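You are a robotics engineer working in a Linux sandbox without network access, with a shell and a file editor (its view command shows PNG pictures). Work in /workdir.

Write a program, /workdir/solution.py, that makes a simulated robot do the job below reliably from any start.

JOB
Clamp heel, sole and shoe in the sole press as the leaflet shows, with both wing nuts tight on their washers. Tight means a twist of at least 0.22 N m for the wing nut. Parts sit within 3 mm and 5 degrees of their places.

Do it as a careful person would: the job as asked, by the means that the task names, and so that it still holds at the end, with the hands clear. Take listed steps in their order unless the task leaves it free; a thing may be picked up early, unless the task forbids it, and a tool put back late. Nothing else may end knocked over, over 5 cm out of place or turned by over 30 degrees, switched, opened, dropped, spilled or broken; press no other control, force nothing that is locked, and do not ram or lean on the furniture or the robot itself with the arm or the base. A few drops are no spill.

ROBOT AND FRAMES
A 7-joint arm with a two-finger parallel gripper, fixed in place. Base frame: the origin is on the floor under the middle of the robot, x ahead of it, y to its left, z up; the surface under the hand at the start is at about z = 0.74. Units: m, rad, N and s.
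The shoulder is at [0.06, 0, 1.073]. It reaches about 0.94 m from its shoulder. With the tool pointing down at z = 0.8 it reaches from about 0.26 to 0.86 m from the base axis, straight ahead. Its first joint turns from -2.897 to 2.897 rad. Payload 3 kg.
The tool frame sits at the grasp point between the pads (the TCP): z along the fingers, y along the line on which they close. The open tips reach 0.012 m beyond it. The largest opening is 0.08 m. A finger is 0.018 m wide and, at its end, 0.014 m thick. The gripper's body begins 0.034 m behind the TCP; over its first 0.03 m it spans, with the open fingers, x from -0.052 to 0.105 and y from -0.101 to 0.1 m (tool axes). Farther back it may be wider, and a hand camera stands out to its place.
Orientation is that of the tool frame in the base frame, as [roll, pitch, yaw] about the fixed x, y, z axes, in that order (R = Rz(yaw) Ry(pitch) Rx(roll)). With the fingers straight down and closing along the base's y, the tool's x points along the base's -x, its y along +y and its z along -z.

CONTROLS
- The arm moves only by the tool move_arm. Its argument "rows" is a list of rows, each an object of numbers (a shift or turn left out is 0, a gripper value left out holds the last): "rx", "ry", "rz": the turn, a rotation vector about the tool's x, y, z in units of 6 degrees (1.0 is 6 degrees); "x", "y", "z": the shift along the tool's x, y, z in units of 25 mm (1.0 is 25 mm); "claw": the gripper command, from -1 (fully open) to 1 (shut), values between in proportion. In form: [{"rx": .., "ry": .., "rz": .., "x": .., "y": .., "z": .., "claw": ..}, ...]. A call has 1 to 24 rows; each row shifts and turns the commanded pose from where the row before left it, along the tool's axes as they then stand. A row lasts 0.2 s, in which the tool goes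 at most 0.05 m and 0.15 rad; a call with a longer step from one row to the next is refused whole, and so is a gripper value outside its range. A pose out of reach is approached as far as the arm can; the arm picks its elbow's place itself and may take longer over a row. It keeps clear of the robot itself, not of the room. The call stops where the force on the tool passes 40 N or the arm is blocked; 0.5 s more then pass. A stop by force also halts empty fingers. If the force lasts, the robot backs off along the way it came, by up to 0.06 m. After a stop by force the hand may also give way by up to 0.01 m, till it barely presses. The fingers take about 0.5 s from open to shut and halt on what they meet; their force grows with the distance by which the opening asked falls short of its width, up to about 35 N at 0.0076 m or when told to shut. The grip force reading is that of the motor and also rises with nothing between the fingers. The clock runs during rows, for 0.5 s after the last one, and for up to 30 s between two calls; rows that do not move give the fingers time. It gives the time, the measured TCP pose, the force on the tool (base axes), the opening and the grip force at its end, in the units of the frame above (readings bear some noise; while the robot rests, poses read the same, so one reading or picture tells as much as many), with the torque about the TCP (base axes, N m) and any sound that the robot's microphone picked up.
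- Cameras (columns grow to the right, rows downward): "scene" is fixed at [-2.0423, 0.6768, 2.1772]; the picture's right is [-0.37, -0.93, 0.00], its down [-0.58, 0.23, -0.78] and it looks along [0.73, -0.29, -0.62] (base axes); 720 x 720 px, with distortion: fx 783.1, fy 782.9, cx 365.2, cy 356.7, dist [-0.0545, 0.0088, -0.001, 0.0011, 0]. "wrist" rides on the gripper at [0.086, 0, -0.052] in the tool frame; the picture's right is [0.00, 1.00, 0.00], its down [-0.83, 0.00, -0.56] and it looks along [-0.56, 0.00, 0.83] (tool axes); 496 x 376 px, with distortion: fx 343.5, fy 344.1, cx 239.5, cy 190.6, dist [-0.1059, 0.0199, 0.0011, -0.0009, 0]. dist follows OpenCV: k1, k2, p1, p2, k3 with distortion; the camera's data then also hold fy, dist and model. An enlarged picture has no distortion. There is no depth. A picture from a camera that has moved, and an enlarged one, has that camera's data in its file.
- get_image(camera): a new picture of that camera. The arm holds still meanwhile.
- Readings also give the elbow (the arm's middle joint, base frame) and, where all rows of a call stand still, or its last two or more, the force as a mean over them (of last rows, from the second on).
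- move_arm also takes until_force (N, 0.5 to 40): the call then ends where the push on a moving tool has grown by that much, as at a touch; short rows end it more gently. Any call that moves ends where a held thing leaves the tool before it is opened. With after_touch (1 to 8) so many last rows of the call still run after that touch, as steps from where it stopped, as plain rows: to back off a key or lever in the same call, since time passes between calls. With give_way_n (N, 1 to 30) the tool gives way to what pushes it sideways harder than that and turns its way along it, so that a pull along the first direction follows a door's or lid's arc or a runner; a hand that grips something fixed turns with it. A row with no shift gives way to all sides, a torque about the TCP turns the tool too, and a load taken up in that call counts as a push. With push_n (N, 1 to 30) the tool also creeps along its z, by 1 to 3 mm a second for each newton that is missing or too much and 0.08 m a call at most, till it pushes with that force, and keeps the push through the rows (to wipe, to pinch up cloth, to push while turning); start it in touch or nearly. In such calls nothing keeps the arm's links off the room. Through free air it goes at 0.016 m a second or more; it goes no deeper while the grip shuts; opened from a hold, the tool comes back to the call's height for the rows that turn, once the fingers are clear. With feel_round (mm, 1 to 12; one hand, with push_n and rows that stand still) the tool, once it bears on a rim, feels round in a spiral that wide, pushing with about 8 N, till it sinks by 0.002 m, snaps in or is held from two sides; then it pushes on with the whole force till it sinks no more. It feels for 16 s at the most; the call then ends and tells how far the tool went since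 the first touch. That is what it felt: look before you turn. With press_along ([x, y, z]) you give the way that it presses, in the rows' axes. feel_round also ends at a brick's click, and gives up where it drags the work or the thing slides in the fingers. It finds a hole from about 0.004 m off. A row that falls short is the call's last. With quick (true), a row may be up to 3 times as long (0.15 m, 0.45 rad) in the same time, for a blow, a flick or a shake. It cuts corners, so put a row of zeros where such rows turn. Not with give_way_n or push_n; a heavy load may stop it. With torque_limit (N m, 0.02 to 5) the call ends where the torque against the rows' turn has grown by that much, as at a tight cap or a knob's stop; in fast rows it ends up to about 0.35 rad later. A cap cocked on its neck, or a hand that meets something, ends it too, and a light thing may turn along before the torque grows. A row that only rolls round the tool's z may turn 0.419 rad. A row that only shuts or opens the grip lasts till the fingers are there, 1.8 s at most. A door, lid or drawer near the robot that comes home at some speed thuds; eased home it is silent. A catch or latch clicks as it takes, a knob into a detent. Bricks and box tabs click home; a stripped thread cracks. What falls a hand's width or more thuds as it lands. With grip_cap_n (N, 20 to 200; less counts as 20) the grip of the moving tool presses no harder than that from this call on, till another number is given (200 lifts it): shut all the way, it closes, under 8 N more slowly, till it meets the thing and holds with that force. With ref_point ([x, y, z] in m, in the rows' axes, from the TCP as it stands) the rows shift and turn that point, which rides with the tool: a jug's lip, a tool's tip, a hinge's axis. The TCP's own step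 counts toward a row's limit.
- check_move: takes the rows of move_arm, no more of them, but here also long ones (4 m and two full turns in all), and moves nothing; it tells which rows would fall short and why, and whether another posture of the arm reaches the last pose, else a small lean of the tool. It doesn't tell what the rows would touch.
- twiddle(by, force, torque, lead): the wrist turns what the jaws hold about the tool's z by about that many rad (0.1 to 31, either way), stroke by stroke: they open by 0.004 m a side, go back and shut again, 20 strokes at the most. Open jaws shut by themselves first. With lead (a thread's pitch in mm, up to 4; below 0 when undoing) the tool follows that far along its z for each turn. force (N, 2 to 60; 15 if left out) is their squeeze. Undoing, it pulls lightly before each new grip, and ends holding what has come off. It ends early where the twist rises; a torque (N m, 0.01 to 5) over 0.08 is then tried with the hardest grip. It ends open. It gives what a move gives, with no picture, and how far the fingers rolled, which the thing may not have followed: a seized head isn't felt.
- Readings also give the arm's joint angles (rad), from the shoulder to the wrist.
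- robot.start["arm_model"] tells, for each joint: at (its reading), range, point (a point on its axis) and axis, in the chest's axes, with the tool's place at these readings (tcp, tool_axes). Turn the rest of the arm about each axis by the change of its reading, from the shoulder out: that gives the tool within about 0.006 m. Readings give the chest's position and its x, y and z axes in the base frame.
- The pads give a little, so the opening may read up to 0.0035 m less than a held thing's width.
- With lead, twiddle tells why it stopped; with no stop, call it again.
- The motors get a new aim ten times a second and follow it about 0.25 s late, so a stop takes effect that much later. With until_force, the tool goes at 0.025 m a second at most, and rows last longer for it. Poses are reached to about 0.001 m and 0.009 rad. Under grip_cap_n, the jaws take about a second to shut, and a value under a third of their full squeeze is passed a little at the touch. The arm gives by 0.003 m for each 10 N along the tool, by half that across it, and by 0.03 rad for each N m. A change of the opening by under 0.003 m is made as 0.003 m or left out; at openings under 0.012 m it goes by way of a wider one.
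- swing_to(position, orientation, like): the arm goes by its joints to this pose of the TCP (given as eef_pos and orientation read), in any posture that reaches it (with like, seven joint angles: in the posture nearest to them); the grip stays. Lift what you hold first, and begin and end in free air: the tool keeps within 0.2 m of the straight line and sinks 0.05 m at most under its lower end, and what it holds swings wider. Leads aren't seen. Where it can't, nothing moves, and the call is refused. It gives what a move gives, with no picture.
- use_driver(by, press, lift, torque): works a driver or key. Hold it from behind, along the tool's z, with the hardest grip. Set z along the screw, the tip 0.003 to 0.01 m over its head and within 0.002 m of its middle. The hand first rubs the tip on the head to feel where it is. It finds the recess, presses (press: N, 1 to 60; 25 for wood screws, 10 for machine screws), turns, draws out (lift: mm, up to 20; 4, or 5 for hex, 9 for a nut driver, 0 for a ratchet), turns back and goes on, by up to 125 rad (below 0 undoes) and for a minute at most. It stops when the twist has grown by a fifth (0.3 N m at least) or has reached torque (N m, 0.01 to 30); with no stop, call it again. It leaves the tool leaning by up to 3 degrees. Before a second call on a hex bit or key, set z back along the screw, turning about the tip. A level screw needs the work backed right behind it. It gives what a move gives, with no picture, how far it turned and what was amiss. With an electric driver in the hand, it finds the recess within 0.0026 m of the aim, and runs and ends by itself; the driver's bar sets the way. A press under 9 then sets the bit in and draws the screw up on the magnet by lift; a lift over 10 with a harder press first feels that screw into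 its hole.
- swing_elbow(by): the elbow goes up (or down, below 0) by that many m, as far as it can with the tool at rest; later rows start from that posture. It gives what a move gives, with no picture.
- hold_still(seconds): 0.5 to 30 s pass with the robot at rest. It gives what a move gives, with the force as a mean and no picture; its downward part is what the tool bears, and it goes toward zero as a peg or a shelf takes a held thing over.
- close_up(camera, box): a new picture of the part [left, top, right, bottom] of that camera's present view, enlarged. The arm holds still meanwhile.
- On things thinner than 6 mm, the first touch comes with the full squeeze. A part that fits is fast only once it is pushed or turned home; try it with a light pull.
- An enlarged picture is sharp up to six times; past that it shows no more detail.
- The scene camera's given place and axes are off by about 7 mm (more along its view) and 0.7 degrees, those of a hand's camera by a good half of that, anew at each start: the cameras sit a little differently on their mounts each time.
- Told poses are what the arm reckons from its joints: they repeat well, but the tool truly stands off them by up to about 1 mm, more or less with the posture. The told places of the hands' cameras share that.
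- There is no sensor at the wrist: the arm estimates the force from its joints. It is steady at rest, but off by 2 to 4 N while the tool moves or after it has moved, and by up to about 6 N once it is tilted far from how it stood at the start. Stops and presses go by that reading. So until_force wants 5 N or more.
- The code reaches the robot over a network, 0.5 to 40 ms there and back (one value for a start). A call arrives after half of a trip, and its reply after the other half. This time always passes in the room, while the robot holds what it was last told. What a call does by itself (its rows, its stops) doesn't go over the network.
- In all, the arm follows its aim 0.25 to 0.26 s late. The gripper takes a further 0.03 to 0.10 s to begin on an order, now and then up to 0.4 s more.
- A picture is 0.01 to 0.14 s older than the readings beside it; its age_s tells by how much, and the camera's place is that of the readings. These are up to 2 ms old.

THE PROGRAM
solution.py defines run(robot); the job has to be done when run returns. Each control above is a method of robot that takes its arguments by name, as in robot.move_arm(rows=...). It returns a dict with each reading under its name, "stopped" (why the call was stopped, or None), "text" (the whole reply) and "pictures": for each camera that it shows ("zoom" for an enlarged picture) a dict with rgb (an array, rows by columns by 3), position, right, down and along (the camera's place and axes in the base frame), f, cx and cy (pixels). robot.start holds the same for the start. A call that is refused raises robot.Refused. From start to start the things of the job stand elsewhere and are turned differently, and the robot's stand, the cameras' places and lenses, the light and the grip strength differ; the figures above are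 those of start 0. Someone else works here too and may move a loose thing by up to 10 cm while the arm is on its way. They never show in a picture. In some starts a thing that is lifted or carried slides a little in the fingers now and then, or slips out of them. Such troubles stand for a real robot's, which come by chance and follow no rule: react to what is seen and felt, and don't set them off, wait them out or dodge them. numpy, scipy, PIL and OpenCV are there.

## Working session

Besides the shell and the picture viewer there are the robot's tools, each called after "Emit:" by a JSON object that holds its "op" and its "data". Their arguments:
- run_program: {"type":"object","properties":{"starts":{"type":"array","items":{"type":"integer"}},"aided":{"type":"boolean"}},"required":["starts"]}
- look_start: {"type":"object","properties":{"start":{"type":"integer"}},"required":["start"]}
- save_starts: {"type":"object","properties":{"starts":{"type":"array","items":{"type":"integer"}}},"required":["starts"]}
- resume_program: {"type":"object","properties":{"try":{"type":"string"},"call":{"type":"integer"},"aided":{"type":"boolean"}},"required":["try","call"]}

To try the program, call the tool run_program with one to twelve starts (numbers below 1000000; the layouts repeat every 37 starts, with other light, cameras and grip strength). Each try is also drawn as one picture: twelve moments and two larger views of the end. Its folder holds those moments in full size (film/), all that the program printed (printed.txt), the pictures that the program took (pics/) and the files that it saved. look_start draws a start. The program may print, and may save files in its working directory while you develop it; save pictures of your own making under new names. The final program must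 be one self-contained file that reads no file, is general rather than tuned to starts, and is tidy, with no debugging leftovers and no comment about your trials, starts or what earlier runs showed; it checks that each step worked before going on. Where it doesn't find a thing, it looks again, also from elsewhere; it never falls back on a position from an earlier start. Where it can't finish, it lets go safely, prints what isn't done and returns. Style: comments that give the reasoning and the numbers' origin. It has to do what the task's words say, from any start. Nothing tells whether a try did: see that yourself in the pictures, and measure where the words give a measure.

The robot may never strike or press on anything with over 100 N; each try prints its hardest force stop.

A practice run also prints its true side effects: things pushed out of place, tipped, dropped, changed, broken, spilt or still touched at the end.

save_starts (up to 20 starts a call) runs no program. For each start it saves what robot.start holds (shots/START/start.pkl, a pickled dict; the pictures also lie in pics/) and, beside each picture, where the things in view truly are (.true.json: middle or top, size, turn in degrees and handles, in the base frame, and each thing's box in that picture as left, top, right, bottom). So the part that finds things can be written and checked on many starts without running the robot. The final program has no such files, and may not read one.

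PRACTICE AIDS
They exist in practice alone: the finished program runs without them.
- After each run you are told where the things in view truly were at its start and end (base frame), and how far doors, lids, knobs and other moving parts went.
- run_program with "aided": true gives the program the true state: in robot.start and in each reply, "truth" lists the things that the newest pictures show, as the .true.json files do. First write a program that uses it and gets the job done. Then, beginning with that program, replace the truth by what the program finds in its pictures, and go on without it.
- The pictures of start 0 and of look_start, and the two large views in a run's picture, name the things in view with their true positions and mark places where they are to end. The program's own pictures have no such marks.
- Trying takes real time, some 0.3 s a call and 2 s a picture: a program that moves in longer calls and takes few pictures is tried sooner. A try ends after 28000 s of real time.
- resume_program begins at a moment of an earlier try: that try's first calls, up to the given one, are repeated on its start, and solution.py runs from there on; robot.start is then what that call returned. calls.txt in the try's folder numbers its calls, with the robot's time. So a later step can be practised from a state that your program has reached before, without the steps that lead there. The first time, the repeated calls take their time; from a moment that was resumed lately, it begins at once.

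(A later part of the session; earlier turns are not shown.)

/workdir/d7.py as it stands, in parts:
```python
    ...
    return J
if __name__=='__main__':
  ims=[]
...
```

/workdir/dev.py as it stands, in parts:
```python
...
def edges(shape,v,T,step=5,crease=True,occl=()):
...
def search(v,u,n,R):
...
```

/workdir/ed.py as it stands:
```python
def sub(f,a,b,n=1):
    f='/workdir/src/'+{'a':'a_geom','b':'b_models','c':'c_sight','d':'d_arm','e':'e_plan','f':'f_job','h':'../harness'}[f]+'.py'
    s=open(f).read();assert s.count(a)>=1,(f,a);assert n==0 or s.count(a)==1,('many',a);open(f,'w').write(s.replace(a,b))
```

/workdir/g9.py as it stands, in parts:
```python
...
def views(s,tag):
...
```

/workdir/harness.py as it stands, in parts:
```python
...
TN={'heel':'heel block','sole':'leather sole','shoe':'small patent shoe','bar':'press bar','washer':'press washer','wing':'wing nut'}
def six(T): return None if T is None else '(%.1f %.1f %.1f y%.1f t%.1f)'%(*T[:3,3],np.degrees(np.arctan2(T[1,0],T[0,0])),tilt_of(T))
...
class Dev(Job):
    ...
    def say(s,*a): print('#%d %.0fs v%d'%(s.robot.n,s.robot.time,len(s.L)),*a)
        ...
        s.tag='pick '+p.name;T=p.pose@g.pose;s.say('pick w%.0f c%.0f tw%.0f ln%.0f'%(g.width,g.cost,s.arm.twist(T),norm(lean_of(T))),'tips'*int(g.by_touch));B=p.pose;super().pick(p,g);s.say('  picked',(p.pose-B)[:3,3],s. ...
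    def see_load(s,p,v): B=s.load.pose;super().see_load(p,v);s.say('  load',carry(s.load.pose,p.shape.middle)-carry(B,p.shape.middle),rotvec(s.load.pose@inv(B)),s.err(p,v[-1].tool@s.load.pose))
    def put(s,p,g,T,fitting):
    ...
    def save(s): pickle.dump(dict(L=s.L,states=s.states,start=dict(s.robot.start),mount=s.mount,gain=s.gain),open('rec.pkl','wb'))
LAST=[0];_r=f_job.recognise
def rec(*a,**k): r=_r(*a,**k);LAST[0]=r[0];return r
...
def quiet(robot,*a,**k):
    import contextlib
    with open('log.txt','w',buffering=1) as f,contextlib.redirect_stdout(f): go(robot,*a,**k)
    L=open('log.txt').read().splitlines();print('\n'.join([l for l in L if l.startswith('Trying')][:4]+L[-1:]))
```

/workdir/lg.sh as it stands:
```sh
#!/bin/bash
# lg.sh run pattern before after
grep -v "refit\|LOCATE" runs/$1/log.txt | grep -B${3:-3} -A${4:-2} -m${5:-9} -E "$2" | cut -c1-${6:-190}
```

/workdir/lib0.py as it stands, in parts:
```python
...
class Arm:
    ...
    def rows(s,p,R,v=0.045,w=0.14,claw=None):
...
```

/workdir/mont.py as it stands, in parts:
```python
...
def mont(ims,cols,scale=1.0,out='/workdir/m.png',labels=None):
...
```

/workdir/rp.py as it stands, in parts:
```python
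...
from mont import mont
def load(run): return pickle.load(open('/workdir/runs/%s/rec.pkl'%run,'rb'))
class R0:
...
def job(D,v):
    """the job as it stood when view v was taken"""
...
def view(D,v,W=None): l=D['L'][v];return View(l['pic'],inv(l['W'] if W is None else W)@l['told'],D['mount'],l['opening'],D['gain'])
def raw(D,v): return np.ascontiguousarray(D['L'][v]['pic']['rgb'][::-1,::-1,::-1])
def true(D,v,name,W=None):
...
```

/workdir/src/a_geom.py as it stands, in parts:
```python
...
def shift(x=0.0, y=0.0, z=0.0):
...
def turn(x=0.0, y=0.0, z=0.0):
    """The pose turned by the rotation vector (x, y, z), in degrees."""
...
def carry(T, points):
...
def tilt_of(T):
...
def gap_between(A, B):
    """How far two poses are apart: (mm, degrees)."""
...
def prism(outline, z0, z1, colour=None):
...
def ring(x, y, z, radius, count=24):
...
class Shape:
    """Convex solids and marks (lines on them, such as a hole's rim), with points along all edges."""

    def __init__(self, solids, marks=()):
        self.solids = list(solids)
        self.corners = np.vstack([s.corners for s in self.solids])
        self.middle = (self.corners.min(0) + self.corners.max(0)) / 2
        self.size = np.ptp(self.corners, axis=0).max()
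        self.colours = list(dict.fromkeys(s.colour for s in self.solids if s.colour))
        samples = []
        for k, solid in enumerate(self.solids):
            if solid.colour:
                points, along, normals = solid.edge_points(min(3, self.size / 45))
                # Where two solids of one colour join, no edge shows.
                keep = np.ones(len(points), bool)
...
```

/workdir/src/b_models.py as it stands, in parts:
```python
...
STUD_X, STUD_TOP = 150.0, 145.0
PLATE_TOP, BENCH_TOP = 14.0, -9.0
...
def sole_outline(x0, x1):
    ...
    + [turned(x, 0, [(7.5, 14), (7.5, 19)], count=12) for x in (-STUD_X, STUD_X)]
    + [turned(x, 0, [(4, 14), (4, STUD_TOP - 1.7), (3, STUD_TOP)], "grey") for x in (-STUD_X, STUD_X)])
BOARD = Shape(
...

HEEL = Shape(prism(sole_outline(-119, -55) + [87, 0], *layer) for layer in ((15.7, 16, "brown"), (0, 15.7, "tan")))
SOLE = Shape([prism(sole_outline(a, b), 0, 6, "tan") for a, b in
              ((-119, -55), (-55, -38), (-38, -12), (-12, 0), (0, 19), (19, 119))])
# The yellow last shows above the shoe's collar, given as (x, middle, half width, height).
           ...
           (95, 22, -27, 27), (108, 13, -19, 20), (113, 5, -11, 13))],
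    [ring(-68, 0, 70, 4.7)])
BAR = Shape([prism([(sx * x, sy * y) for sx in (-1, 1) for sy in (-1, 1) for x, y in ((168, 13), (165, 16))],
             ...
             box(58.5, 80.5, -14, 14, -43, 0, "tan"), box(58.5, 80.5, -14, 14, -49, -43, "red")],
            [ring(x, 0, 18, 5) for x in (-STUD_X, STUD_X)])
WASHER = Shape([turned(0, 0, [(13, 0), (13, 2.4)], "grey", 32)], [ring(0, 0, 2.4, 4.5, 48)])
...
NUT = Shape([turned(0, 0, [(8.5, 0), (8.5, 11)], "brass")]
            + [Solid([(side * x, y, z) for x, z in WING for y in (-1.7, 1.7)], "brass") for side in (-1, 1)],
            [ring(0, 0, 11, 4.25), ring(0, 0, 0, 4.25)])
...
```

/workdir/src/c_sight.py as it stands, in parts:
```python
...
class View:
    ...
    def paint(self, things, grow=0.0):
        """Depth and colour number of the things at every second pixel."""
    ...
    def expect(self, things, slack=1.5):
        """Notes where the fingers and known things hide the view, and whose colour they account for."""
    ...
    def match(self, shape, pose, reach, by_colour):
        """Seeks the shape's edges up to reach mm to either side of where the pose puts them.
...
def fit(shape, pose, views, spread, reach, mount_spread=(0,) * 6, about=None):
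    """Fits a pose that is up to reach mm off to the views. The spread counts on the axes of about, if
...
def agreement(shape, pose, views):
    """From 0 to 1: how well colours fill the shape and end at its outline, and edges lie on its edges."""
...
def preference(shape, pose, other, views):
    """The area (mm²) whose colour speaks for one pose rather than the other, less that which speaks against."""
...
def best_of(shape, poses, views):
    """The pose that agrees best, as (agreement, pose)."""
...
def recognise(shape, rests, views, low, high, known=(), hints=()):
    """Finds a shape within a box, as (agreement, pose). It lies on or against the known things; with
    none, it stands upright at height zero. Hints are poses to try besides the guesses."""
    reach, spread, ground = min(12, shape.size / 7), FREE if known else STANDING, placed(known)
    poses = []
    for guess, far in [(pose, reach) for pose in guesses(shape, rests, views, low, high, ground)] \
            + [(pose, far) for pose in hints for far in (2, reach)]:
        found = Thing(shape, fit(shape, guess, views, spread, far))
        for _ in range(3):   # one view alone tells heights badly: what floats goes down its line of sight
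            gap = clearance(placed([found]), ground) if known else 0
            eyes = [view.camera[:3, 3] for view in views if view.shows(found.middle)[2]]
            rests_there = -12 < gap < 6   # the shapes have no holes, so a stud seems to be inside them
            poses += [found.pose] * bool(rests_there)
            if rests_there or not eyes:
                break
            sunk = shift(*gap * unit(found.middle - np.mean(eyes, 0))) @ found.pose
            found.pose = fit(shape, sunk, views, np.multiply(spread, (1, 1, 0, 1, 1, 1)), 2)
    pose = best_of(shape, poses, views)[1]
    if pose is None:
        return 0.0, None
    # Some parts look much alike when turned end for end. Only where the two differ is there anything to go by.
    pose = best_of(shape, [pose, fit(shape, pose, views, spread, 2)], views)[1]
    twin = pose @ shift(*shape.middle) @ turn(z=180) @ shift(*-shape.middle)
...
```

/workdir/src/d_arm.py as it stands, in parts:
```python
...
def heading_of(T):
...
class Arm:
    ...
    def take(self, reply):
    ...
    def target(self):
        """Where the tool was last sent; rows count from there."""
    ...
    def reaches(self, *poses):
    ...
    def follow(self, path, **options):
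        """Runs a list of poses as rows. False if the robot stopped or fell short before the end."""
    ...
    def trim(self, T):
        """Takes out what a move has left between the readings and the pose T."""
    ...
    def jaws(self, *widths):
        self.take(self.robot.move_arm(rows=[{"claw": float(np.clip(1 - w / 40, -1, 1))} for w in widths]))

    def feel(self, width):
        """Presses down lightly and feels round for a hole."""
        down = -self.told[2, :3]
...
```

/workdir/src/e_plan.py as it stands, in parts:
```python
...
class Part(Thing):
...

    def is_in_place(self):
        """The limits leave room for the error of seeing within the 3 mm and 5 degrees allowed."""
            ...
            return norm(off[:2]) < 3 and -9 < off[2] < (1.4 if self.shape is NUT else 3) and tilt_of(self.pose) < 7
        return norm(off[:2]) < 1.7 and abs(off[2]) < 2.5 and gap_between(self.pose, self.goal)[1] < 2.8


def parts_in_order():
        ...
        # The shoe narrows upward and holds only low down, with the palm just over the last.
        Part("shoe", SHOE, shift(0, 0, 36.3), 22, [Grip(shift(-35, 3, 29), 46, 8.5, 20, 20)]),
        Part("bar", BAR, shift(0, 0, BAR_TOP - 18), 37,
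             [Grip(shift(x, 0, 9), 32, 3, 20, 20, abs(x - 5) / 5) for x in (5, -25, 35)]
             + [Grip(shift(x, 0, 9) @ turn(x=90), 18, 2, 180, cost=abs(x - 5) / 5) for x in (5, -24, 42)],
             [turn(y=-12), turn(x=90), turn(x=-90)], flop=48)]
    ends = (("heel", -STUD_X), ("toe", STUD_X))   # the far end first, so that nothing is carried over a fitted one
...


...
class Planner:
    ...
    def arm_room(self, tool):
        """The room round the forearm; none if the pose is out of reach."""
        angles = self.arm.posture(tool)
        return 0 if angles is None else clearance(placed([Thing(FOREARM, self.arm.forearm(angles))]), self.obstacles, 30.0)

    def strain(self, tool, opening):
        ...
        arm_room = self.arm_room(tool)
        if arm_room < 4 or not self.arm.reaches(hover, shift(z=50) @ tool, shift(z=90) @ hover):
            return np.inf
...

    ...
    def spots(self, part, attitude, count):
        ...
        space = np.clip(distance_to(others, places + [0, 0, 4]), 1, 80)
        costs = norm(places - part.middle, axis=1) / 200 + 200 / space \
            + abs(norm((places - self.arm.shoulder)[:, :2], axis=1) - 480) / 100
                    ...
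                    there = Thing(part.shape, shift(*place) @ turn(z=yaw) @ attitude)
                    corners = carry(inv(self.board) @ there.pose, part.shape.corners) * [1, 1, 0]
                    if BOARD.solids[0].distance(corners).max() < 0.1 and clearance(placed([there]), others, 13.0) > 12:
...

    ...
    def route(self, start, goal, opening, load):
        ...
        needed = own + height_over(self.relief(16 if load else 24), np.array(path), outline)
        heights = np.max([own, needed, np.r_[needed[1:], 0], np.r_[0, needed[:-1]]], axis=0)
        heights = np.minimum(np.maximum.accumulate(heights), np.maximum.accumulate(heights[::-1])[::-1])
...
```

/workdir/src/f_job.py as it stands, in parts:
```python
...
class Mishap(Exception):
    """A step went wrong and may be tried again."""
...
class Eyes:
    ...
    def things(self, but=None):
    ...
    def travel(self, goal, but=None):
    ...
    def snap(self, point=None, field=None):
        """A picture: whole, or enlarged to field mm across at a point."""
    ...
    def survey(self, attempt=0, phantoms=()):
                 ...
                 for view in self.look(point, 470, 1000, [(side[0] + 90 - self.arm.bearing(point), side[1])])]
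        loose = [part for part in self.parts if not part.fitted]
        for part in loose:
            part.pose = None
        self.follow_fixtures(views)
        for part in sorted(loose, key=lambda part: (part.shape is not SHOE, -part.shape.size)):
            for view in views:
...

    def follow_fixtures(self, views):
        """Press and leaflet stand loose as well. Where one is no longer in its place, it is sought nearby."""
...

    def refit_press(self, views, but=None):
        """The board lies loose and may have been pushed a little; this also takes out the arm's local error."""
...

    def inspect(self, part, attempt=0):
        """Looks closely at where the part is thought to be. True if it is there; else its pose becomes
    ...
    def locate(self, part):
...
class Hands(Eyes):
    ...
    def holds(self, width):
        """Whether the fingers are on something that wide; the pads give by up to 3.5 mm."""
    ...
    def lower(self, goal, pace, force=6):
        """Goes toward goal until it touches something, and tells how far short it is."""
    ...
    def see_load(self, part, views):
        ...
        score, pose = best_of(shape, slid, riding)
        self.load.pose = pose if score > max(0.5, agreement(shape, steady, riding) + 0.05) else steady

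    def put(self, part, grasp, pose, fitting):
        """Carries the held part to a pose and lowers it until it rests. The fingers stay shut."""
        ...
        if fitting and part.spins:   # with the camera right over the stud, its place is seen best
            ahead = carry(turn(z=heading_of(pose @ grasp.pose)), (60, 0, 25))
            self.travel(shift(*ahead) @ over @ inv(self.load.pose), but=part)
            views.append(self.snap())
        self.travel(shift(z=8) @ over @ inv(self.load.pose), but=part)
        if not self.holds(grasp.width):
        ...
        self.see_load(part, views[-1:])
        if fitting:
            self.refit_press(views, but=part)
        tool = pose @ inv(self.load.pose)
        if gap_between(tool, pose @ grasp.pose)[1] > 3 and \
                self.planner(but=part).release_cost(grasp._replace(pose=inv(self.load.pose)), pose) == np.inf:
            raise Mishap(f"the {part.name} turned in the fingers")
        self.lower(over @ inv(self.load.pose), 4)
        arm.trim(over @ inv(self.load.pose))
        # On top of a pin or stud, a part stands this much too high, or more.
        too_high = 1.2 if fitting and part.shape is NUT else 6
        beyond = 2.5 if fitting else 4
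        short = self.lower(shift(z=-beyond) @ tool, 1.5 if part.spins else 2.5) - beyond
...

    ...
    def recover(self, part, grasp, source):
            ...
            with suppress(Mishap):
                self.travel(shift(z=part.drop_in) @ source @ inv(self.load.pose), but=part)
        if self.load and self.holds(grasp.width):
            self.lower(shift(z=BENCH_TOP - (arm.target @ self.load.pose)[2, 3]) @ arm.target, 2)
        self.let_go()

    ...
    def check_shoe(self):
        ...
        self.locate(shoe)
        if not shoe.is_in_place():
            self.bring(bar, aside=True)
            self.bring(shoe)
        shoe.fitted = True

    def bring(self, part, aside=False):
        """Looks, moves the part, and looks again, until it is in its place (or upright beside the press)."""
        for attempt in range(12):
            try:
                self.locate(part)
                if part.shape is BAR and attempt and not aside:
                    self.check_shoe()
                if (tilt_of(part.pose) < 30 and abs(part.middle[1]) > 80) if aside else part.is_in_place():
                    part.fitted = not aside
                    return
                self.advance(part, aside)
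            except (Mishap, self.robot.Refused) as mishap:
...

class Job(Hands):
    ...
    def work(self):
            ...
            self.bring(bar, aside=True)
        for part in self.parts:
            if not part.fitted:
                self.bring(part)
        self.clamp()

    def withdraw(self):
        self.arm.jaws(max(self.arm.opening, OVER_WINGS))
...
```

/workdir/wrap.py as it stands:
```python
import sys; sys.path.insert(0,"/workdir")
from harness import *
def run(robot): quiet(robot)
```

View /workdir/runs/020_start14/both.png

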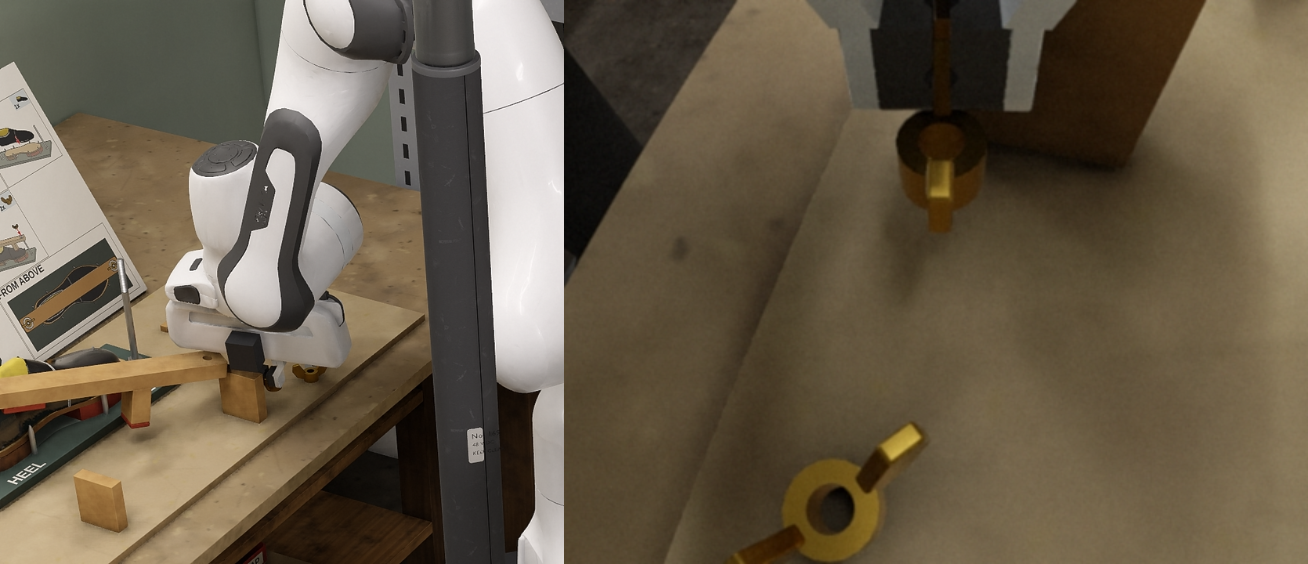

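```bash
cd /workdir && cp wrap.py solution.py; ./lg.sh 019_start12 "pick w.* |put |Trying|inspect (bar|shoe|heel)|down|load" 0 0 150 150 | grep -v "^--" | sed -n '8,75p' | cut -c1-135; cat > t7.py <<'EOF'
from rp import *
D=load('019_start14');E=load('019_start12')
mont([raw(D,113),raw(E,26),raw(E,178)],3,0.8)
EOF
python t7.py
```

```text
Trying again: the fingers missed the heel.
#85 185s v27 inspect heel False 0.47 (166.5 -116.2 -3.9 y161.1 t6.7) truth-[-4.3 -3.4  3.8] y70 t0
#91 196s v30 inspect heel False 0.43 (166.5 -115.6 -3.6 y160.5 t8.3) truth-[-4.2 -3.6  3.6] y70 t0
#105 238s v37 inspect heel False 0.59 (164.0 -121.1 0.9 y70.1 t0.7) truth-[-0.5  0.3 -0.9] y70 t0
#113 255s v41 inspect heel False 0.61 (163.6 -121.0 0.3 y70.1 t0.6) truth-[-0.1  0.  -0.4] y70 t0
#129 301s v49 inspect heel False 0.61 (163.8 -121.0 0.3 y70.1 t0.5) truth-[-0.3  0.  -0.4] y70 t0
#137 316s v53 inspect heel False 0.61 (163.7 -120.9 0.8 y70.0 t0.4) truth-[-0.2 -0.  -0.9] y70 t0
#154 370s v61 inspect heel False 0.60 (163.6 -120.9 0.5 y70.1 t0.3) truth-[-0.1  0.  -0.6] y70 t0
#162 385s v65 inspect heel True 0.63 (163.8 -120.7 0.2 y70.1 t0.0) truth-[-0.3 -0.2 -0.3] y70 t0
#162 385s v65 pick w64 c15 tw-92 ln30 
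#175 416s v66 put (250.0 -110.0 0.0 y150.0 t0.0) ln30
#178 423s v67   load [ 0.4 -0.2 -0.2] [-0.   0.   0.2] truth-[ 0.4  0.9 -0.3] y150 t0
#183 429s v67   down (249.7 -111.1 0.6 y149.9 t0.1) [ 253.1 -104.7   15.3] h60.1 F[ 3.5 -1.4  0.5] M-0.27 o63.4 q3 -0.5
#194 447s v70 inspect heel True 0.75 (249.7 -109.8 0.4 y149.9 t0.0) truth-[ 0.5  0.3 -0.5] y150 t0
#194 447s v70 pick w58 c6 tw-94 ln0 
#206 469s v71 put (-87.0 0.0 14.6 y0.0 t0.0) ln0
#209 478s v72   load [-0.  -0.   0.2] [-0.   0.   0.2] truth-[-0.4 -0.5  0.4] y-1 t0
#214 486s v72   down (-86.9 -0.4 14.1 y0.4 t0.2) [-81.8   0.2  29.7] h-179.4 F[ 1.2 -0.7  0.9] M-0.11 o56.7 q3 0.5
#222 499s v75 inspect heel True 0.84 (-87.2 0.7 14.9 y0.4 t0.7) truth-[ 0.2  0.4 -0.8] y0 t0
#231 515s v78 pick w53 c9 tw140 ln0 
Trying again: the sole did not come up.
#260 578s v86 pick w53 c10 tw140 ln0 
#272 600s v87 put (0.0 0.0 30.5 y0.0 t0.0) ln0
#275 606s v88   load [0.4 0.  0.3] [-0.  -0.   0.2] truth-[-0.4  0.2 -0.2] y-1 t0
#280 614s v88   down (-0.0 0.5 30.3 y-0.0 t0.0) [-15.5   4.9  37.6] h-179.8 F[1.2 0.3 2.7] M-0.02 o53.3 q3 -0.1
#294 640s v94 inspect shoe True 0.82 (-249.6 -60.1 0.1 y89.9 t0.0) truth-[-0.6  0.5  0.5] y90 t0
#294 640s v94 pick w46 c5 tw148 ln0 tips
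#305 658s v95 put (0.0 0.0 36.3 y0.0 t0.0) ln0
#308 665s v96   load [0. 0. 0.] [0. 0. 0.] truth-[1.3 2.4 0.8] y0 t0
#313 672s v96   down (0.4 0.0 36.6 y0.2 t0.1) [-34.6   2.9  72.5] h-179.8 F[ 0.3  1.7 -1.4] M0.00 o44.7 q3 -0.2
#321 685s v99 inspect shoe True 0.88 (0.9 1.1 36.2 y0.2 t0.0) truth-[0.4 0.7 0.4] y0 t0
#332 704s v103 inspect bar True 0.89 (20.1 -121.1 35.6 y2.1 t12.3) truth-[ 0.   0.9 -0.3] y2 t12
#332 704s v103 pick w32 c5 tw91 ln12 
#344 726s v104 put (0.0 0.0 114.8 y0.0 t0.0) ln0
#346 730s v105   load [-0.  -0.   0.1] [-0. -0. -0.] truth-[-0.   0.1  0.6] y0 t0
#351 738s v105   down (-0.2 0.4 114.0 y-0.2 t0.1) [  4.8   0.4 126. ] h179.8 F[0.6 0.7 1.5] M-0.03 o31.9 q3 0.0
#361 756s v109 inspect bar True 0.89 (-0.3 0.4 114.3 y-0.2 t0.0) truth-[0.5 0.7 0.2] y0 t0
#367 768s v112 inspect shoe True 0.89 (1.2 1.6 35.1 y0.3 t0.0) truth-[0.  0.2 1.3] y0 t0
#375 786s v116 inspect bar True 0.90 (-0.4 0.4 114.1 y-0.2 t0.0) truth-[0.6 0.5 0.3] y0 t0
#375 786s v116 pick w32 c4 tw87 ln0 
#386 810s v117 put (0.0 -170.0 56.0 y0.0 t0.0) ln0
#388 813s v118   load [-0.  -0.   0.1] [-0. -0. -0.] truth-[-0.9  0.1  0.1] y0 t0
#393 821s v118   down (0.2 -169.2 55.5 y-0.1 t0.3) [   5.2 -169.3   67.5] h179.8 F[0.4 0.1 0.1] M-0.11 o31.9 q3 0.1
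#403 840s v122 inspect bar True 0.92 (-0.2 -169.5 55.9 y-0.3 t0.0) truth-[-0.2 -0.  -0.5] y0 t0
#412 857s v125 inspect shoe True 0.86 (1.0 0.9 36.2 y0.2 t0.0) truth-[0.3 0.6 0.3] y0 t0
#412 857s v125 pick w32 c4 tw86 ln0 
#423 875s v126 put (0.0 0.0 114.8 y0.0 t0.0) ln0
#425 878s v127   load [-0.  -0.   0.2] [-0.  -0.  -0.1] truth-[-0.1 -0.2  0.4] y0 t0
#430 886s v127   down (-0.1 0.2 114.3 y-0.1 t0.1) [  4.8   0.2 126.4] h179.8 F[0.3 1.8 2.9] M0.01 o31.9 q3 0.0
#440 906s v131 inspect bar True 0.89 (-0.4 0.1 114.1 y-0.2 t0.0) truth-[-0.3 -0.2  0.4] y0 t0
#446 918s v134 inspect shoe True 0.88 (1.5 1.9 34.4 y0.6 t0.0) truth-[-0.3  0.1  2. ] y-0 t0
#454 935s v138 inspect bar True 0.91 (-0.5 0.3 114.2 y-0.2 t0.0) truth-[-0.1 -0.   0.1] y0 t0
#454 935s v138 pick w32 c4 tw87 ln0 
#465 957s v139 put (0.0 -170.0 56.0 y0.0 t0.0) ln0
#467 961s v140   load [-0.   0.   0.1] [-0.  -0.   0.1] truth-[ 0.5 -0.6  0.6] y0 t0
#472 968s v140   down (-0.2 -170.4 55.7 y0.0 t0.1) [   4.9 -170.4   67.6] h-179.9 F[1.5 0.6 1.9] M-0.11 o31.9 q3 0.1
#485 991s v144 inspect bar True 0.91 (-0.1 -170.3 55.9 y-0.1 t0.0) truth-[ 0.3  0.1 -0.6] y0 t0
#491 1003s v147 inspect shoe True 0.88 (1.1 0.9 36.5 y0.2 t0.0) truth-[ 0.2  0.8 -0.1] y0 t0
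#491 1003s v147 pick w32 c4 tw86 ln0 
#502 1022s v148 put (0.0 0.0 114.8 y0.0 t0.0) ln0
#504 1026s v149   load [-0.  -0.   0.2] [-0. -0. -0.] truth-[0.5 0.4 0.3] y0 t0
#509 1034s v149   down (0.1 0.0 114.3 y-0.1 t0.1) [  5.1   0.  126.4] h179.9 F[ 2.3 -0.1  2.3] M0.08 o31.9 q3 -0.1
#519 1052s v153 inspect bar True 0.90 (0.3 0.0 114.1 y-0.0 t0.0) truth-[0.3 0.4 0.2] y0 t0
#525 1065s v156 inspect shoe True 0.90 (1.0 1.4 35.3 y0.3 t0.0) truth-[0.2 0.6 1. ] y0 t0
#533 1082s v160 inspect bar True 0.90 (0.3 -0.0 114.0 y-0.0 t0.0) truth-[0.6 0.1 0.3] y0 t0
#533 1082s v160 pick w32 c4 tw87 ln0 
#544 1106s v161 put (0.0 -170.0 56.0 y0.0 t0.0) ln0
#545 1107s v161   down (3.5 -59.3 147.8 y-0.2 t0.2) [  8.5 -59.4 160.9] h179.8 F[0.  0.1 0.7] M-0.01 o0.0 q3 -0.0
```

View /workdir/m.png

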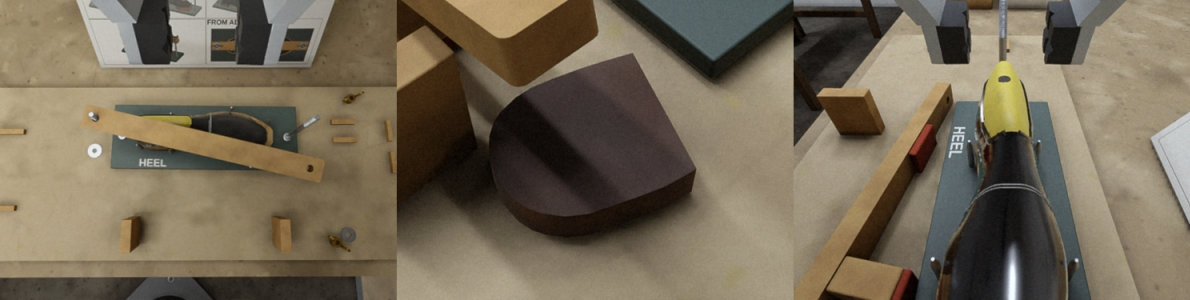

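```bash
cd /workdir && grep -v "refit" runs/019_start12/log.txt | grep -E "^ *#(5[5-9].|60.) " | cut -c1-150 | head; cat > t7.py <<'EOF'
from rp import *
import glob
for r in sorted(glob.glob('runs/01[89]*')):
    r=r[5:];D=load(r);L=D['L'];out=[]
    I=[i for i,l in enumerate(L) if l['tag']=='pick heel']
    if not I: continue
    i=I[-1 if r!='019_start12' else 1];J=job(D,i);V=[view(D,k) for k in range(i-3,i)]
    for v in V:
        v.expect(J.things(J.parts[0]));d,c=v.paint([J.parts[0]]);m=cv2.erode(np.uint8((c==NAMES.index('brown'))&(d<v.depth)),np.ones((5,5)))>0;px=np.median(v.image[::2,::2][m],0);out.append('%3.0f %2.0f %2.0f %.2f'%(px[1],px[0]-px[1],px[1]-px[2],v.share['brown'][::2,::2][m].mean()))
    e=[i for i,l in enumerate(L) if l['tag'].startswith('put washer')];s=''
    if e:
        for n in ('leather','patent','bar'):
            t=[x for i in e for x in true(D,i,n)]
            if t: s+=' %s %s y%.1f'%(n[:3],t[0][0][:2],t[0][1])
    print(r,' | '.join(out),'%.2f'%agreement(HEEL,J.parts[0].pose,V),s)
EOF
python t7.py
```

```text
#555 1124s v165   fixtures (-0.0 -0.0 0.0 y-0.0 t0.0) (0.0 -0.0 0.0 y0.0 t0.0)
#555 1124s v165 survey [[-87, 1], [0, 0], [1, 2], [-17, -116], [345, -49], [345, 11], [249, -218], [306, 126]]
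#563 1152s v169 inspect bar True 0.63 (-19.4 -105.9 26.7 y-8.5 t12.2) truth-[ 2.1 10.8 13.3] y-9 t45
#563 1152s v169 LOCATE shoe
#569 1166s v172 inspect shoe True 0.88 (1.8 1.8 36.2 y-0.7 t0.0) truth-[0.1 0.7 0.2] y-1 t0
#569 1166s v172 pick w46 c5 tw83 ln0 tips
#580 1187s v173   picked [-0.3  0.4 -0. ] [-33.5   5.8  93.9] h179.2 F[ 0.2  1.2 -4.4] M-0.06 o44.6 q3 -0.4
#580 1187s v173 put (0.0 0.0 36.3 y0.0 t0.0) ln0
#582 1189s v174   load [0. 0. 0.] [0. 0. 0.] truth-[ 1.5  1.5 -0. ] y-1 t0
#587 1196s v174   down (-0.0 0.5 36.2 y0.2 t0.1) [-35.1   3.4  72.3] h-179.8 F[1.3 0.7 1.4] M-0.11 o44.6 q3 -0.4
018_start1  42 13  5 0.94 |  31 12  5 0.81 |  21 13  6 0.81 0.81  lea [-1.74  0.96] y0.1 pat [ 0.26 -0.04] y-1.9 bar [-0.74 -0.04] y0.1
018_start12  50 13  4 0.97 |  40 13  4 0.93 |  27 13  6 0.83 0.86  lea [-0.38  0.12] y-0.1 pat [-0.38  1.53] y-1.1 bar [0.32 0.82] y-0.1
018_start24  26 14  7 0.87 |  34 13  6 0.90 |  43 13  6 0.94 0.84  lea [-0.29 -0.21] y0.0 pat [-0.29  1.21] y0.0 bar [0.42 0.5 ] y0.0
018_start28  46 14  4 0.97 |  36 13  5 0.92 |  25 13  6 0.85 0.85  lea [-0.76  0.15] y0.1 pat [-1.47  0.86] y-0.9 bar [-1.47 -0.55] y0.1
018_start3  32 14  8 0.88 |  48 15  8 0.90 |  58 12  6 0.95 0.86 
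018_start30  21 12  7 0.73 |  28 13  7 0.86 |  31 14  7 0.91 0.83  lea [0.71 0.35] y0.1 pat [ 1.42 -0.36] y0.1 bar [ 0.   -0.36] y0.1
018_start4  39 16  8 0.94 |  29 13  7 0.84 |  24 12  7 0.79 0.75 
018_start7  24 12  6 0.78 |  34 14  6 0.92 |  41 13  5 0.95 0.86  lea [0.02 0.44] y0.1 pat [0.02 0.44] y0.1 bar [0.73 1.15] y0.1
019_start0  25 12  7 0.82 |  35 14  6 0.93 |  38 15  7 0.95 0.76  lea [-0.55  0.46] y0.1 pat [-0.55  0.46] y0.1 bar [-1.26 -0.25] y0.1
019_start10  49 17  8 0.95 |  49 13  5 0.96 |  35 14  6 0.94 0.85  lea [0.33 0.36] y0.0 pat [0.33 1.36] y-1.0 bar [ 0.33 -0.64] y0.0
019_start12  52 13  4 0.97 |  41 13  5 0.94 |  27 13  6 0.84 0.88 
019_start13  29 15  8 0.91 |  29 13  6 0.89 |  54 15  6 0.97 0.82  lea [-0.5  -0.09] y0.0 pat [0.2  0.61] y-1.0 bar [0.2  0.61] y0.0
019_start14  29 14  8 0.88 |  38 13  6 0.91 |  47 14  7 0.94 0.88  lea [-0.94  0.7 ] y-0.1 pat [-0.23 -0.01] y-0.1 bar [-0.23 -0.01] y-0.1
019_start26  29 14  7 0.91 |  42 15  6 0.97 |  49 16  6 0.97 0.85  lea [0.59 0.38] y-0.0 pat [-0.12  1.08] y-1.0 bar [0.59 0.38] y-0.0
019_start3  32 14  8 0.88 |  48 15  8 0.90 |  58 12  6 0.95 0.88  lea [0.41 0.05] y-0.2 pat [1.12 2.17] y-0.2 bar [1.12 0.76] y-0.2
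019_start4  26 13  7 0.83 |  33 14  7 0.90 |  39 16  8 0.94 0.80 
019_start5  27 14  7 0.90 |  39 14  6 0.95 |  62 13  3 0.99 0.89  lea [-0.05  1.04] y0.0 pat [-0.05  1.04] y-1.0 bar [-0.76  0.33] y0.0
019_start7  25 12  7 0.80 |  38 14  6 0.93 |  44 13  5 0.96 0.81  lea [0.14 0.5 ] y0.1 pat [0.84 1.21] y0.1 bar [0.14 0.5 ] y0.1
```

```bash
cd /workdir && grep -v "refit" runs/019_start12/log.txt | grep -E "^ *#(59.|6[01].) " | cut -c1-150 | head; grep -h "inspect" runs/01[89]*/log.txt | awk '{n=$5; if(n=="wing")n="nut"; for(i=6;i<=NF;i++) if($i=="True"||$i=="False"){print n,$i,$(i+1)}}' | sort | awk '{k=$1" "$2; a[k]=a[k]" "$3} END{for(k in a) print k, substr(a[k],1,160)}' | sort
```

```text
#595 1210s v177 inspect shoe True 0.86 (0.6 0.4 36.4 y-0.2 t0.0) truth-[0.7 1.2 0.1] y0 t0
#595 1210s v177 pick w32 c7 tw77 ln8 
   #605 STOP stopped in row 5: the held thing left the tool; the commanded pose is now the measured one
#606 1229s v178   picked [-0.5  0.1  0. ] [ -16.5 -107.7   50.2] h173.2 F[ 1.6  0.1 -0.8] M0.00 o30.4 q3 -0.3
#606 1229s v178 put (0.0 0.0 114.8 y0.0 t0.0) ln10
#608 1233s v179   load [-0.  0. -0.] [0. 0. 0.] truth-[ -17.5  -82.1 -128.2] y-10 t90
#613 1241s v179   down (-0.4 0.2 112.3 y-0.0 t0.4) [  5.    0.3 123.1] h180.0 F[1.4 0.5 0.1] M-0.09 o30.4 q3 -0.5
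#615 1244s v179 LOCATE bar
bar False  0.00 0.00 0.11 0.18 0.24 0.26 0.31 0.37 0.40 0.44 0.47 0.50 0.58 0.87 0.89
bar True  0.63 0.68 0.72 0.73 0.73 0.74 0.78 0.78 0.78 0.81 0.84 0.86 0.86 0.86 0.87 0.87 0.87 0.87 0.87 0.87 0.87 0.87 0.87 0.88 0.88 0.88 0.88 0.88 0.88 0.88 0.88 0.88
heel False  0.43 0.47 0.59 0.60 0.61 0.61 0.61
heel True  0.63 0.75 0.75 0.75 0.77 0.77 0.77 0.78 0.78 0.79 0.79 0.79 0.80 0.80 0.80 0.80 0.80 0.80 0.81 0.81 0.81 0.82 0.82 0.82 0.82 0.83 0.83 0.83 0.84 0.84 0.84 0.84
nut False  0.18 0.26 0.29 0.51 0.53 0.82
nut True  0.67 0.68 0.69 0.70 0.70 0.70 0.71 0.73 0.74 0.74 0.74 0.74 0.75 0.75 0.75 0.75 0.75 0.76 0.76 0.76 0.76 0.76 0.76 0.77 0.77 0.77 0.77 0.77 0.77 0.77 0.77 0.77
shoe False  0.00 0.31 0.59 0.83
shoe True  0.63 0.65 0.68 0.68 0.69 0.71 0.73 0.74 0.74 0.74 0.75 0.75 0.76 0.76 0.77 0.78 0.78 0.78 0.79 0.79 0.79 0.80 0.81 0.81 0.81 0.81 0.82 0.82 0.82 0.82 0.82 0.83
sole True  0.72 0.75 0.85 0.87 0.87 0.87 0.87 0.87 0.88 0.88 0.88 0.89 0.89 0.89 0.89 0.89 0.89 0.89 0.90 0.90 0.90 0.90 0.91 0.91 0.91 0.91 0.91 0.91 0.91 0.91 0.91 0.91
washer False  0.36 0.37 0.38 0.38 0.38 0.39 0.57 0.60
washer True  0.63 0.79 0.80 0.80 0.80 0.81 0.81 0.81 0.81 0.81 0.82 0.82 0.82 0.82 0.82 0.83 0.83 0.83 0.83 0.83 0.83 0.83 0.83 0.83 0.83 0.84 0.84 0.84 0.84 0.84 0.84 0.84
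```

```bash
cd /workdir && cat > e1.py <<'EOF'
from ed import sub
sub('d','''        self.take(self.robot.move_arm(rows=[{"claw": float(np.clip(1 - w / 40, -1, 1))} for w in widths]))
''','''        self.take(self.robot.move_arm(rows=[{"claw": float(np.clip(1 - w / 40, -1, 1))} for w in widths]))
        if self.reply["stopped"] and len(widths) > 1:
            self.jaws(widths[-1])
''')
sub('a','''    """Convex solids and marks (lines on them, such as a hole's rim), with points along all edges."""

    def __init__(self, solids, marks=()):
        self.solids = list(solids)
''','''    """Convex solids and marks (lines on them, such as a hole's rim), with points along all edges.
    Twins are the turns after which it looks much the same."""

    def __init__(self, solids, marks=(), twins=()):
        self.solids, self.twins = list(solids), twins
''')
sub('b','''[(4, 14), (4, STUD_TOP - 1.7), (3, STUD_TOP)], "grey") for x in (-STUD_X, STUD_X)])''','''[(4, 14), (4, STUD_TOP - 1.7), (3, STUD_TOP)], "grey") for x in (-STUD_X, STUD_X)],
    twins=[turn(z=180)])''')
sub('b','''HEEL = Shape(prism(sole_outline(-119, -55) + [87, 0], *layer) for layer in ((15.7, 16, "brown"), (0, 15.7, "tan")))''',
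'''HEEL = Shape([prism(sole_outline(-119, -55) + [87, 0], *layer) for layer in ((15.7, 16, "brown"), (0, 15.7, "tan"))],
             twins=[turn(z=90), turn(z=-90), turn(z=180)])''')
sub('b','''(0, 19), (19, 119))])''','''(0, 19), (19, 119))],
             twins=[turn(z=180), shift(z=6) @ turn(x=180)])''')
sub('b','''    [ring(-68, 0, 70, 4.7)])''','''    [ring(-68, 0, 70, 4.7)], [shift(-124) @ turn(z=180)])''')
sub('b','''            [ring(x, 0, 18, 5) for x in (-STUD_X, STUD_X)])''','''            [ring(x, 0, z, 5) for x in (-STUD_X, STUD_X) for z in (0, 18)],
            [shift(z=9) @ T @ shift(z=-9) for T in [turn(x=a) for a in (45, -45, 90, -90, 180)] + [turn(y=180), turn(z=180)]])''')
s=open('src/c_sight.py').read();i=s.index('    # Some parts look much alike when turned')
s=s[:i]+'''    score, pose = best_of(shape, [pose, fit(shape, pose, views, spread, 2)], views)
    for twin in shape.twins:   # in a close contest only the places where the two differ count
        rival = best_of(shape, [fit(shape, pose @ twin, views, spread, reach)], views)
        lead = score - rival[0]
        if (lead if abs(lead) > 0.06 else preference(shape, pose, pose @ twin, views)) < 0:
            score, pose = rival
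    return score, pose
'''
open('src/c_sight.py','w').write(s)
sub('e','[turn(y=-12), turn(x=90), turn(x=-90)], flop=48)','[turn(y=-12), turn(x=90), turn(x=-90), turn(x=180)], flop=48)')
sub('e','''cost=abs(x - 5) / 5) for x in (5, -24, 42)],''','''cost=abs(x - 5) / 5) for x in (5, -24, 42)]
             + [Grip(shift(69.5, 0, -25) @ across, 22, 3, 180, cost=12)],''')
sub('e','Grip(shift(-35, 3, 29)','Grip(shift(-35, 2.2, 29)')
sub('e','''"""The room round the forearm; none if the pose is out of reach."""''','''"""The room round the forearm; not a number if the pose is out of reach."""''')
sub('e','return 0 if angles is None','return np.nan if angles is None')
sub('e','if arm_room < 4 or not','if not arm_room > 4 or not')
sub('e','''        heights = np.max([own, needed,''','''        for i, T in enumerate(path):   # the forearm, too, can hang as low as the studs
            z = max(own[i], needed[i])
            while z - 210 * T[2, 2] < 350 and self.arm_room(shift(z=z - own[i]) @ T) < 15:
                needed[i] = z = z + 15
        heights = np.max([own, needed,''')
sub('e','''    def is_in_place(self):''','''    def is_in_place(self, slack=0.0):''')
sub('e','''norm(off[:2]) < 1.7 and abs(off[2]) < 2.5 and gap_between(self.pose, self.goal)[1] < 2.8''','''norm(off[:2]) < 1.7 + slack and abs(off[2]) < 2.5 + slack and gap_between(self.pose, self.goal)[1] < 2.8 + slack''')
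sub('e','''part.shape.corners) * [1, 1, 0]''','''0.8 * part.shape.corners) * [1, 1, 0]''')
sub('e','norm(places - part.middle, axis=1) / 200','norm(places - part.middle, axis=1) / 100')
sub('f','''        if not shoe.is_in_place():
            self.bring(bar, aside=True)
            self.bring(shoe)
''','''        if not shoe.is_in_place(slack=1.2):   # it shows less well under the bar
            self.bring(bar, aside=True)
            self.bring(shoe)
            self.locate(bar)
''')
sub('f','''            ahead = carry(turn(z=heading_of(pose @ grasp.pose)), (60, 0, 25))
            self.travel(shift(*ahead) @ over @ inv(self.load.pose), but=part)
            views.append(self.snap())
''','''            heading = turn(z=heading_of(pose @ grasp.pose))
            ahead = [shift(*carry(heading, (x, 0, 20))) @ over @ inv(self.load.pose) for x in (60, 40, 20)]
            for T in [T for T in ahead if arm.reaches(T)][:1]:
                self.travel(T, but=part)
                views.append(self.snap())
''')
sub('f','''        self.load.pose = pose if score > max(0.5, agreement(shape, steady, riding) + 0.05) else steady
''','''        self.load.pose = pose if score > max(0.5, agreement(shape, steady, riding) + 0.05) else steady
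        self.sure_of_load = agreement(shape, self.load.pose, riding)
''')
sub('f','''            raise Mishap(f"the {part.name} turned in the fingers")
        self.lower(over @ inv(self.load.pose), 4)
        arm.trim(over @ inv(self.load.pose))
''','''            if fitting:
                raise Mishap(f"the {part.name} turned in the fingers")
            tool = pose @ grasp.pose
        if self.lower(over @ inv(pose) @ tool, 4) < 2:
            arm.trim(over @ inv(pose) @ tool)
''')
sub('f','''        too_high = 1.2 if fitting and part.shape is NUT else 6
''','''        too_high = (1.2 if part.shape is NUT else 6) if fitting else 10
''')
sub('f','''                self.travel(shift(z=part.drop_in) @ source @ inv(self.load.pose), but=part)
        if self.load and self.holds(grasp.width):
            self.lower(shift(z=BENCH_TOP - (arm.target @ self.load.pose)[2, 3]) @ arm.target, 2)
''','''                self.travel(shift(z=max(20, part.drop_in)) @ source @ grasp.pose, but=part)
        if self.load and self.holds(grasp.width):
            self.lower(shift(z=BENCH_TOP - arm.target[2, 3]) @ arm.target, 2)
''')
sub('f','''        loose = [part for part in self.parts if not part.fitted]
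        for part in loose:
            part.pose = None
        self.follow_fixtures(views)
''','''        for part in self.parts:
            part.pose = part.pose if part.fitted else None
        self.follow_fixtures(views)
        self.check_fitted(views)
        loose = [part for part in self.parts if not part.fitted]
''')
sub('f','''    def follow_fixtures(self''','''    def check_fitted(self, views):
        """If the uppermost of the large parts in the press has left its place, it is loose again, with all after it."""
        for step in range(3, -1, -1):
            top = self.parts[step]
            if top.fitted:
                for view in views:
                    view.expect(self.things(but=top))
                if agreement(top.shape, top.pose, views) > 0.4:
                    return
                for part in self.parts[step:]:
                    part.fitted, part.pose = False, None

    def follow_fixtures(self''')
sub('f','''        for attempt in range(12):
            try:
                self.locate(part)
''','''        for attempt in range(12):
            for earlier in self.parts[:self.parts.index(part)]:
                if not earlier.fitted and not aside:
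                    self.bring(earlier)
            try:
                self.locate(part)
                if not aside and not all(earlier.fitted for earlier in self.parts[:self.parts.index(part)]):
                    continue
''')
sub('h',"s.say('  load',","s.say('  load %.2f'%getattr(s,'sure_of_load',0),")
sub('h',"    def refit_press(","    def check_fitted(s,v):\n        n=sum(p.fitted for p in s.parts);top=s.parts[min(n,4)-1];T=top.pose;super().check_fitted(v)\n        if n: s.say('  fitted',n,sum(p.fitted for p in s.parts),'%.2f'%agreement(top.shape,T,v))\n    def refit_press(")
sub('h',"LAST=[0];",'''DROP={}
def dropping(J,odds,seed):
    """lets the first carry of each part go at a random moment"""
    rng=np.random.default_rng(seed);done=set();follow=J.arm.follow;put=J.put
    def put2(p,*a,**k):
        if p.name not in done and rng.random()<odds.get(p.name.split()[0],0): done.add(p.name);DROP['row']=int(rng.integers(2,22))
        return put(p,*a,**k)
    def follow2(path,**o):
        if 'row' not in DROP: return follow(path,**o)
        k=min(DROP.pop('row'),len(path)-3);w=J.arm.opening;real=J.arm.robot
        class R:
            def move_arm(s,rows,**o): rows[k]['claw']=float(np.clip(1-(max(w,10)+12)/40,-1,1));return real.move_arm(rows=rows,**o)
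        J.arm.robot=R();follow(path[:k+2],**o);J.arm.robot=real;J.say('DROP',J.tag,J.arm.pose[:3,3]);J.arm.jaws(80);J.arm.reply['stopped']='forced drop';return False
    J.put=put2;J.arm.follow=follow2
def droptest(odds):
    def body(J): dropping(J,odds,int(J.robot.start['pictures']['wrist']['rgb'].sum()));J.clamp=lambda:None;Dev.work(J)
    return body
LAST=[0];''')
sub('h',"[l for l in L if l.startswith('Trying')][:4]","[l[:90] for l in L if l.startswith('Trying') and 'forced' not in l][:3]")
EOF
python e1.py; cat > t7.py <<'EOF'
from rp import *
import glob
from d5 import groups
import inspect as I_;print(I_.getsource(groups))
EOF
python t7.py
```

```text
def groups(D,prefix):
    I=[i for i,l in enumerate(D['L']) if l['tag'].startswith(prefix)]
    out=[]
    for i in I:
        if out and out[-1][-1]==i-1 and len(out[-1])<3 and D['L'][i]['tag']==D['L'][i-1]['tag']: out[-1].append(i)
        else: out.append([i])
    return out
```

```bash
cd /workdir && export OMP_NUM_THREADS=1 OPENBLAS_NUM_THREADS=1; cat > d8.py <<'EOF'
from rp import *
import glob,re
from multiprocessing import Pool
def one(a):
    r,pat=a;D=load(r);out=[];prev=0;S=[]
    for ln in open('runs/%s/log.txt'%r):
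        m=re.match(r'#\d+ \d+s v(\d+) (\s*\w+) ?(.*?)( True| False|$)',ln)
        if not m or m[2].strip()=='refit': continue
        v=int(m[1])
        if m[2]=='inspect' and re.search(pat,m[3]) and v>prev:
            J=job(D,v-1);p=[q for q in J.parts if q.name==m[3]][0]
            if int(r[:3])<19 and p.spins: k=J.parts.index(p);p=J.parts[k^1];p.goal=J.parts[k].goal
            J.look=lambda *a:[view(D,i) for i in range(prev,v)];t=time.time();ok=J.inspect(p);t=time.time()-t
            T=[x for i in range(prev,v) for x in true(D,i,TN[p.name.split()[0]])]
            e=min([(norm(x[0]-p.middle),x[2]) for x in T],default=(-1,0)) if p.pose is not None else (-2,0)
            bad=not 0<=e[0]<3 or abs(e[1]-tilt_of(p.pose))>5;S.append((p.name[:3],LAST[0],bad,t))
            if bad or not ok or LAST[0]<0.68: out.append('%s v%d %s %s %.2f %s err%.1f t%d'%(r[1:],v,p.name[:6],ok,LAST[0],six(p.pose),*e))
        prev=v
    return out,S
if __name__=='__main__':
    R=[(r[5:],sys.argv[1]) for g in sys.argv[2:] for r in sorted(glob.glob('runs/'+g)) if os.path.exists(r+'/rec.pkl')];S=[]
    for o,s in Pool(2).imap(one,R): S+=s;o and print('\n'.join(o))
    for n in sorted({s[0] for s in S}): a=np.array([s[1:] for s in S if s[0]==n]);print(n,len(a),'bad',int(a[:,1].sum()),'good scores',(100*np.percentile(a[a[:,1]==0,0],[0,10,50])).round(),'t%.1f'%a[:,2].mean())
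EOF
time python d8.py "bar|heel$|sole|shoe" '019*' 2>&1 | grep -v " washer\| wing" | cut -c1-130
```

```text
19_start12 v27 heel True 0.67 (163.7 -121.4 0.4 y70.1 t0.0) err0.7 t0
19_start12 v30 heel True 0.64 (163.8 -121.1 0.5 y70.3 t0.0) err0.7 t0
19_start12 v37 heel False 0.59 (164.0 -121.1 0.9 y70.1 t0.7) err1.1 t0
19_start12 v41 heel False 0.61 (163.6 -121.0 0.3 y70.1 t0.6) err0.4 t0
19_start12 v49 heel False 0.61 (163.8 -121.0 0.3 y70.1 t0.5) err0.5 t0
19_start12 v53 heel False 0.61 (163.7 -120.9 0.8 y70.0 t0.4) err0.9 t0
19_start12 v61 heel False 0.60 (163.6 -120.9 0.5 y70.1 t0.3) err0.6 t0
19_start12 v65 heel True 0.63 (163.8 -120.7 0.2 y70.1 t0.0) err0.5 t0
19_start12 v183 bar False 0.86 (-21.0 -97.6 15.7 y-10.5 t89.9) err0.8 t90
19_start14 v15 bar False 0.87 (-31.8 -169.6 15.8 y-38.3 t91.2) err1.3 t90
19_start26 v40 shoe False 0.83 (-214.1 -16.1 0.8 y92.4 t0.9) err0.7 t0
19_start3 v37 shoe False 0.59 (-0.4 1.4 36.4 y0.1 t0.8) err1.6 t0
19_start4 v83 shoe True 0.87 (-0.8 8.4 35.3 y-0.0 t8.2) err3.0 t0
19_start4 v117 shoe False 0.00 None err-2.0 t0
19_start4 v129 shoe False 0.53 (-0.1 -41.7 41.6 y4.0 t57.9) err18.1 t0
bar 80 bad 0 good scores [78. 86. 90.] t3.3
hee 32 bad 0 good scores [59. 61. 80.] t1.6
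sho 66 bad 3 good scores [59. 74. 84.] t1.1
sol 21 bad 0 good scores [75. 87. 91.] t1.2
was 19 bad 0 good scores [81. 82. 84.] t1.2
win 33 bad 3 good scores [51. 68. 78.] t1.9
real	4m22.885s
user	8m10.669s
sys	0m2.896s
```

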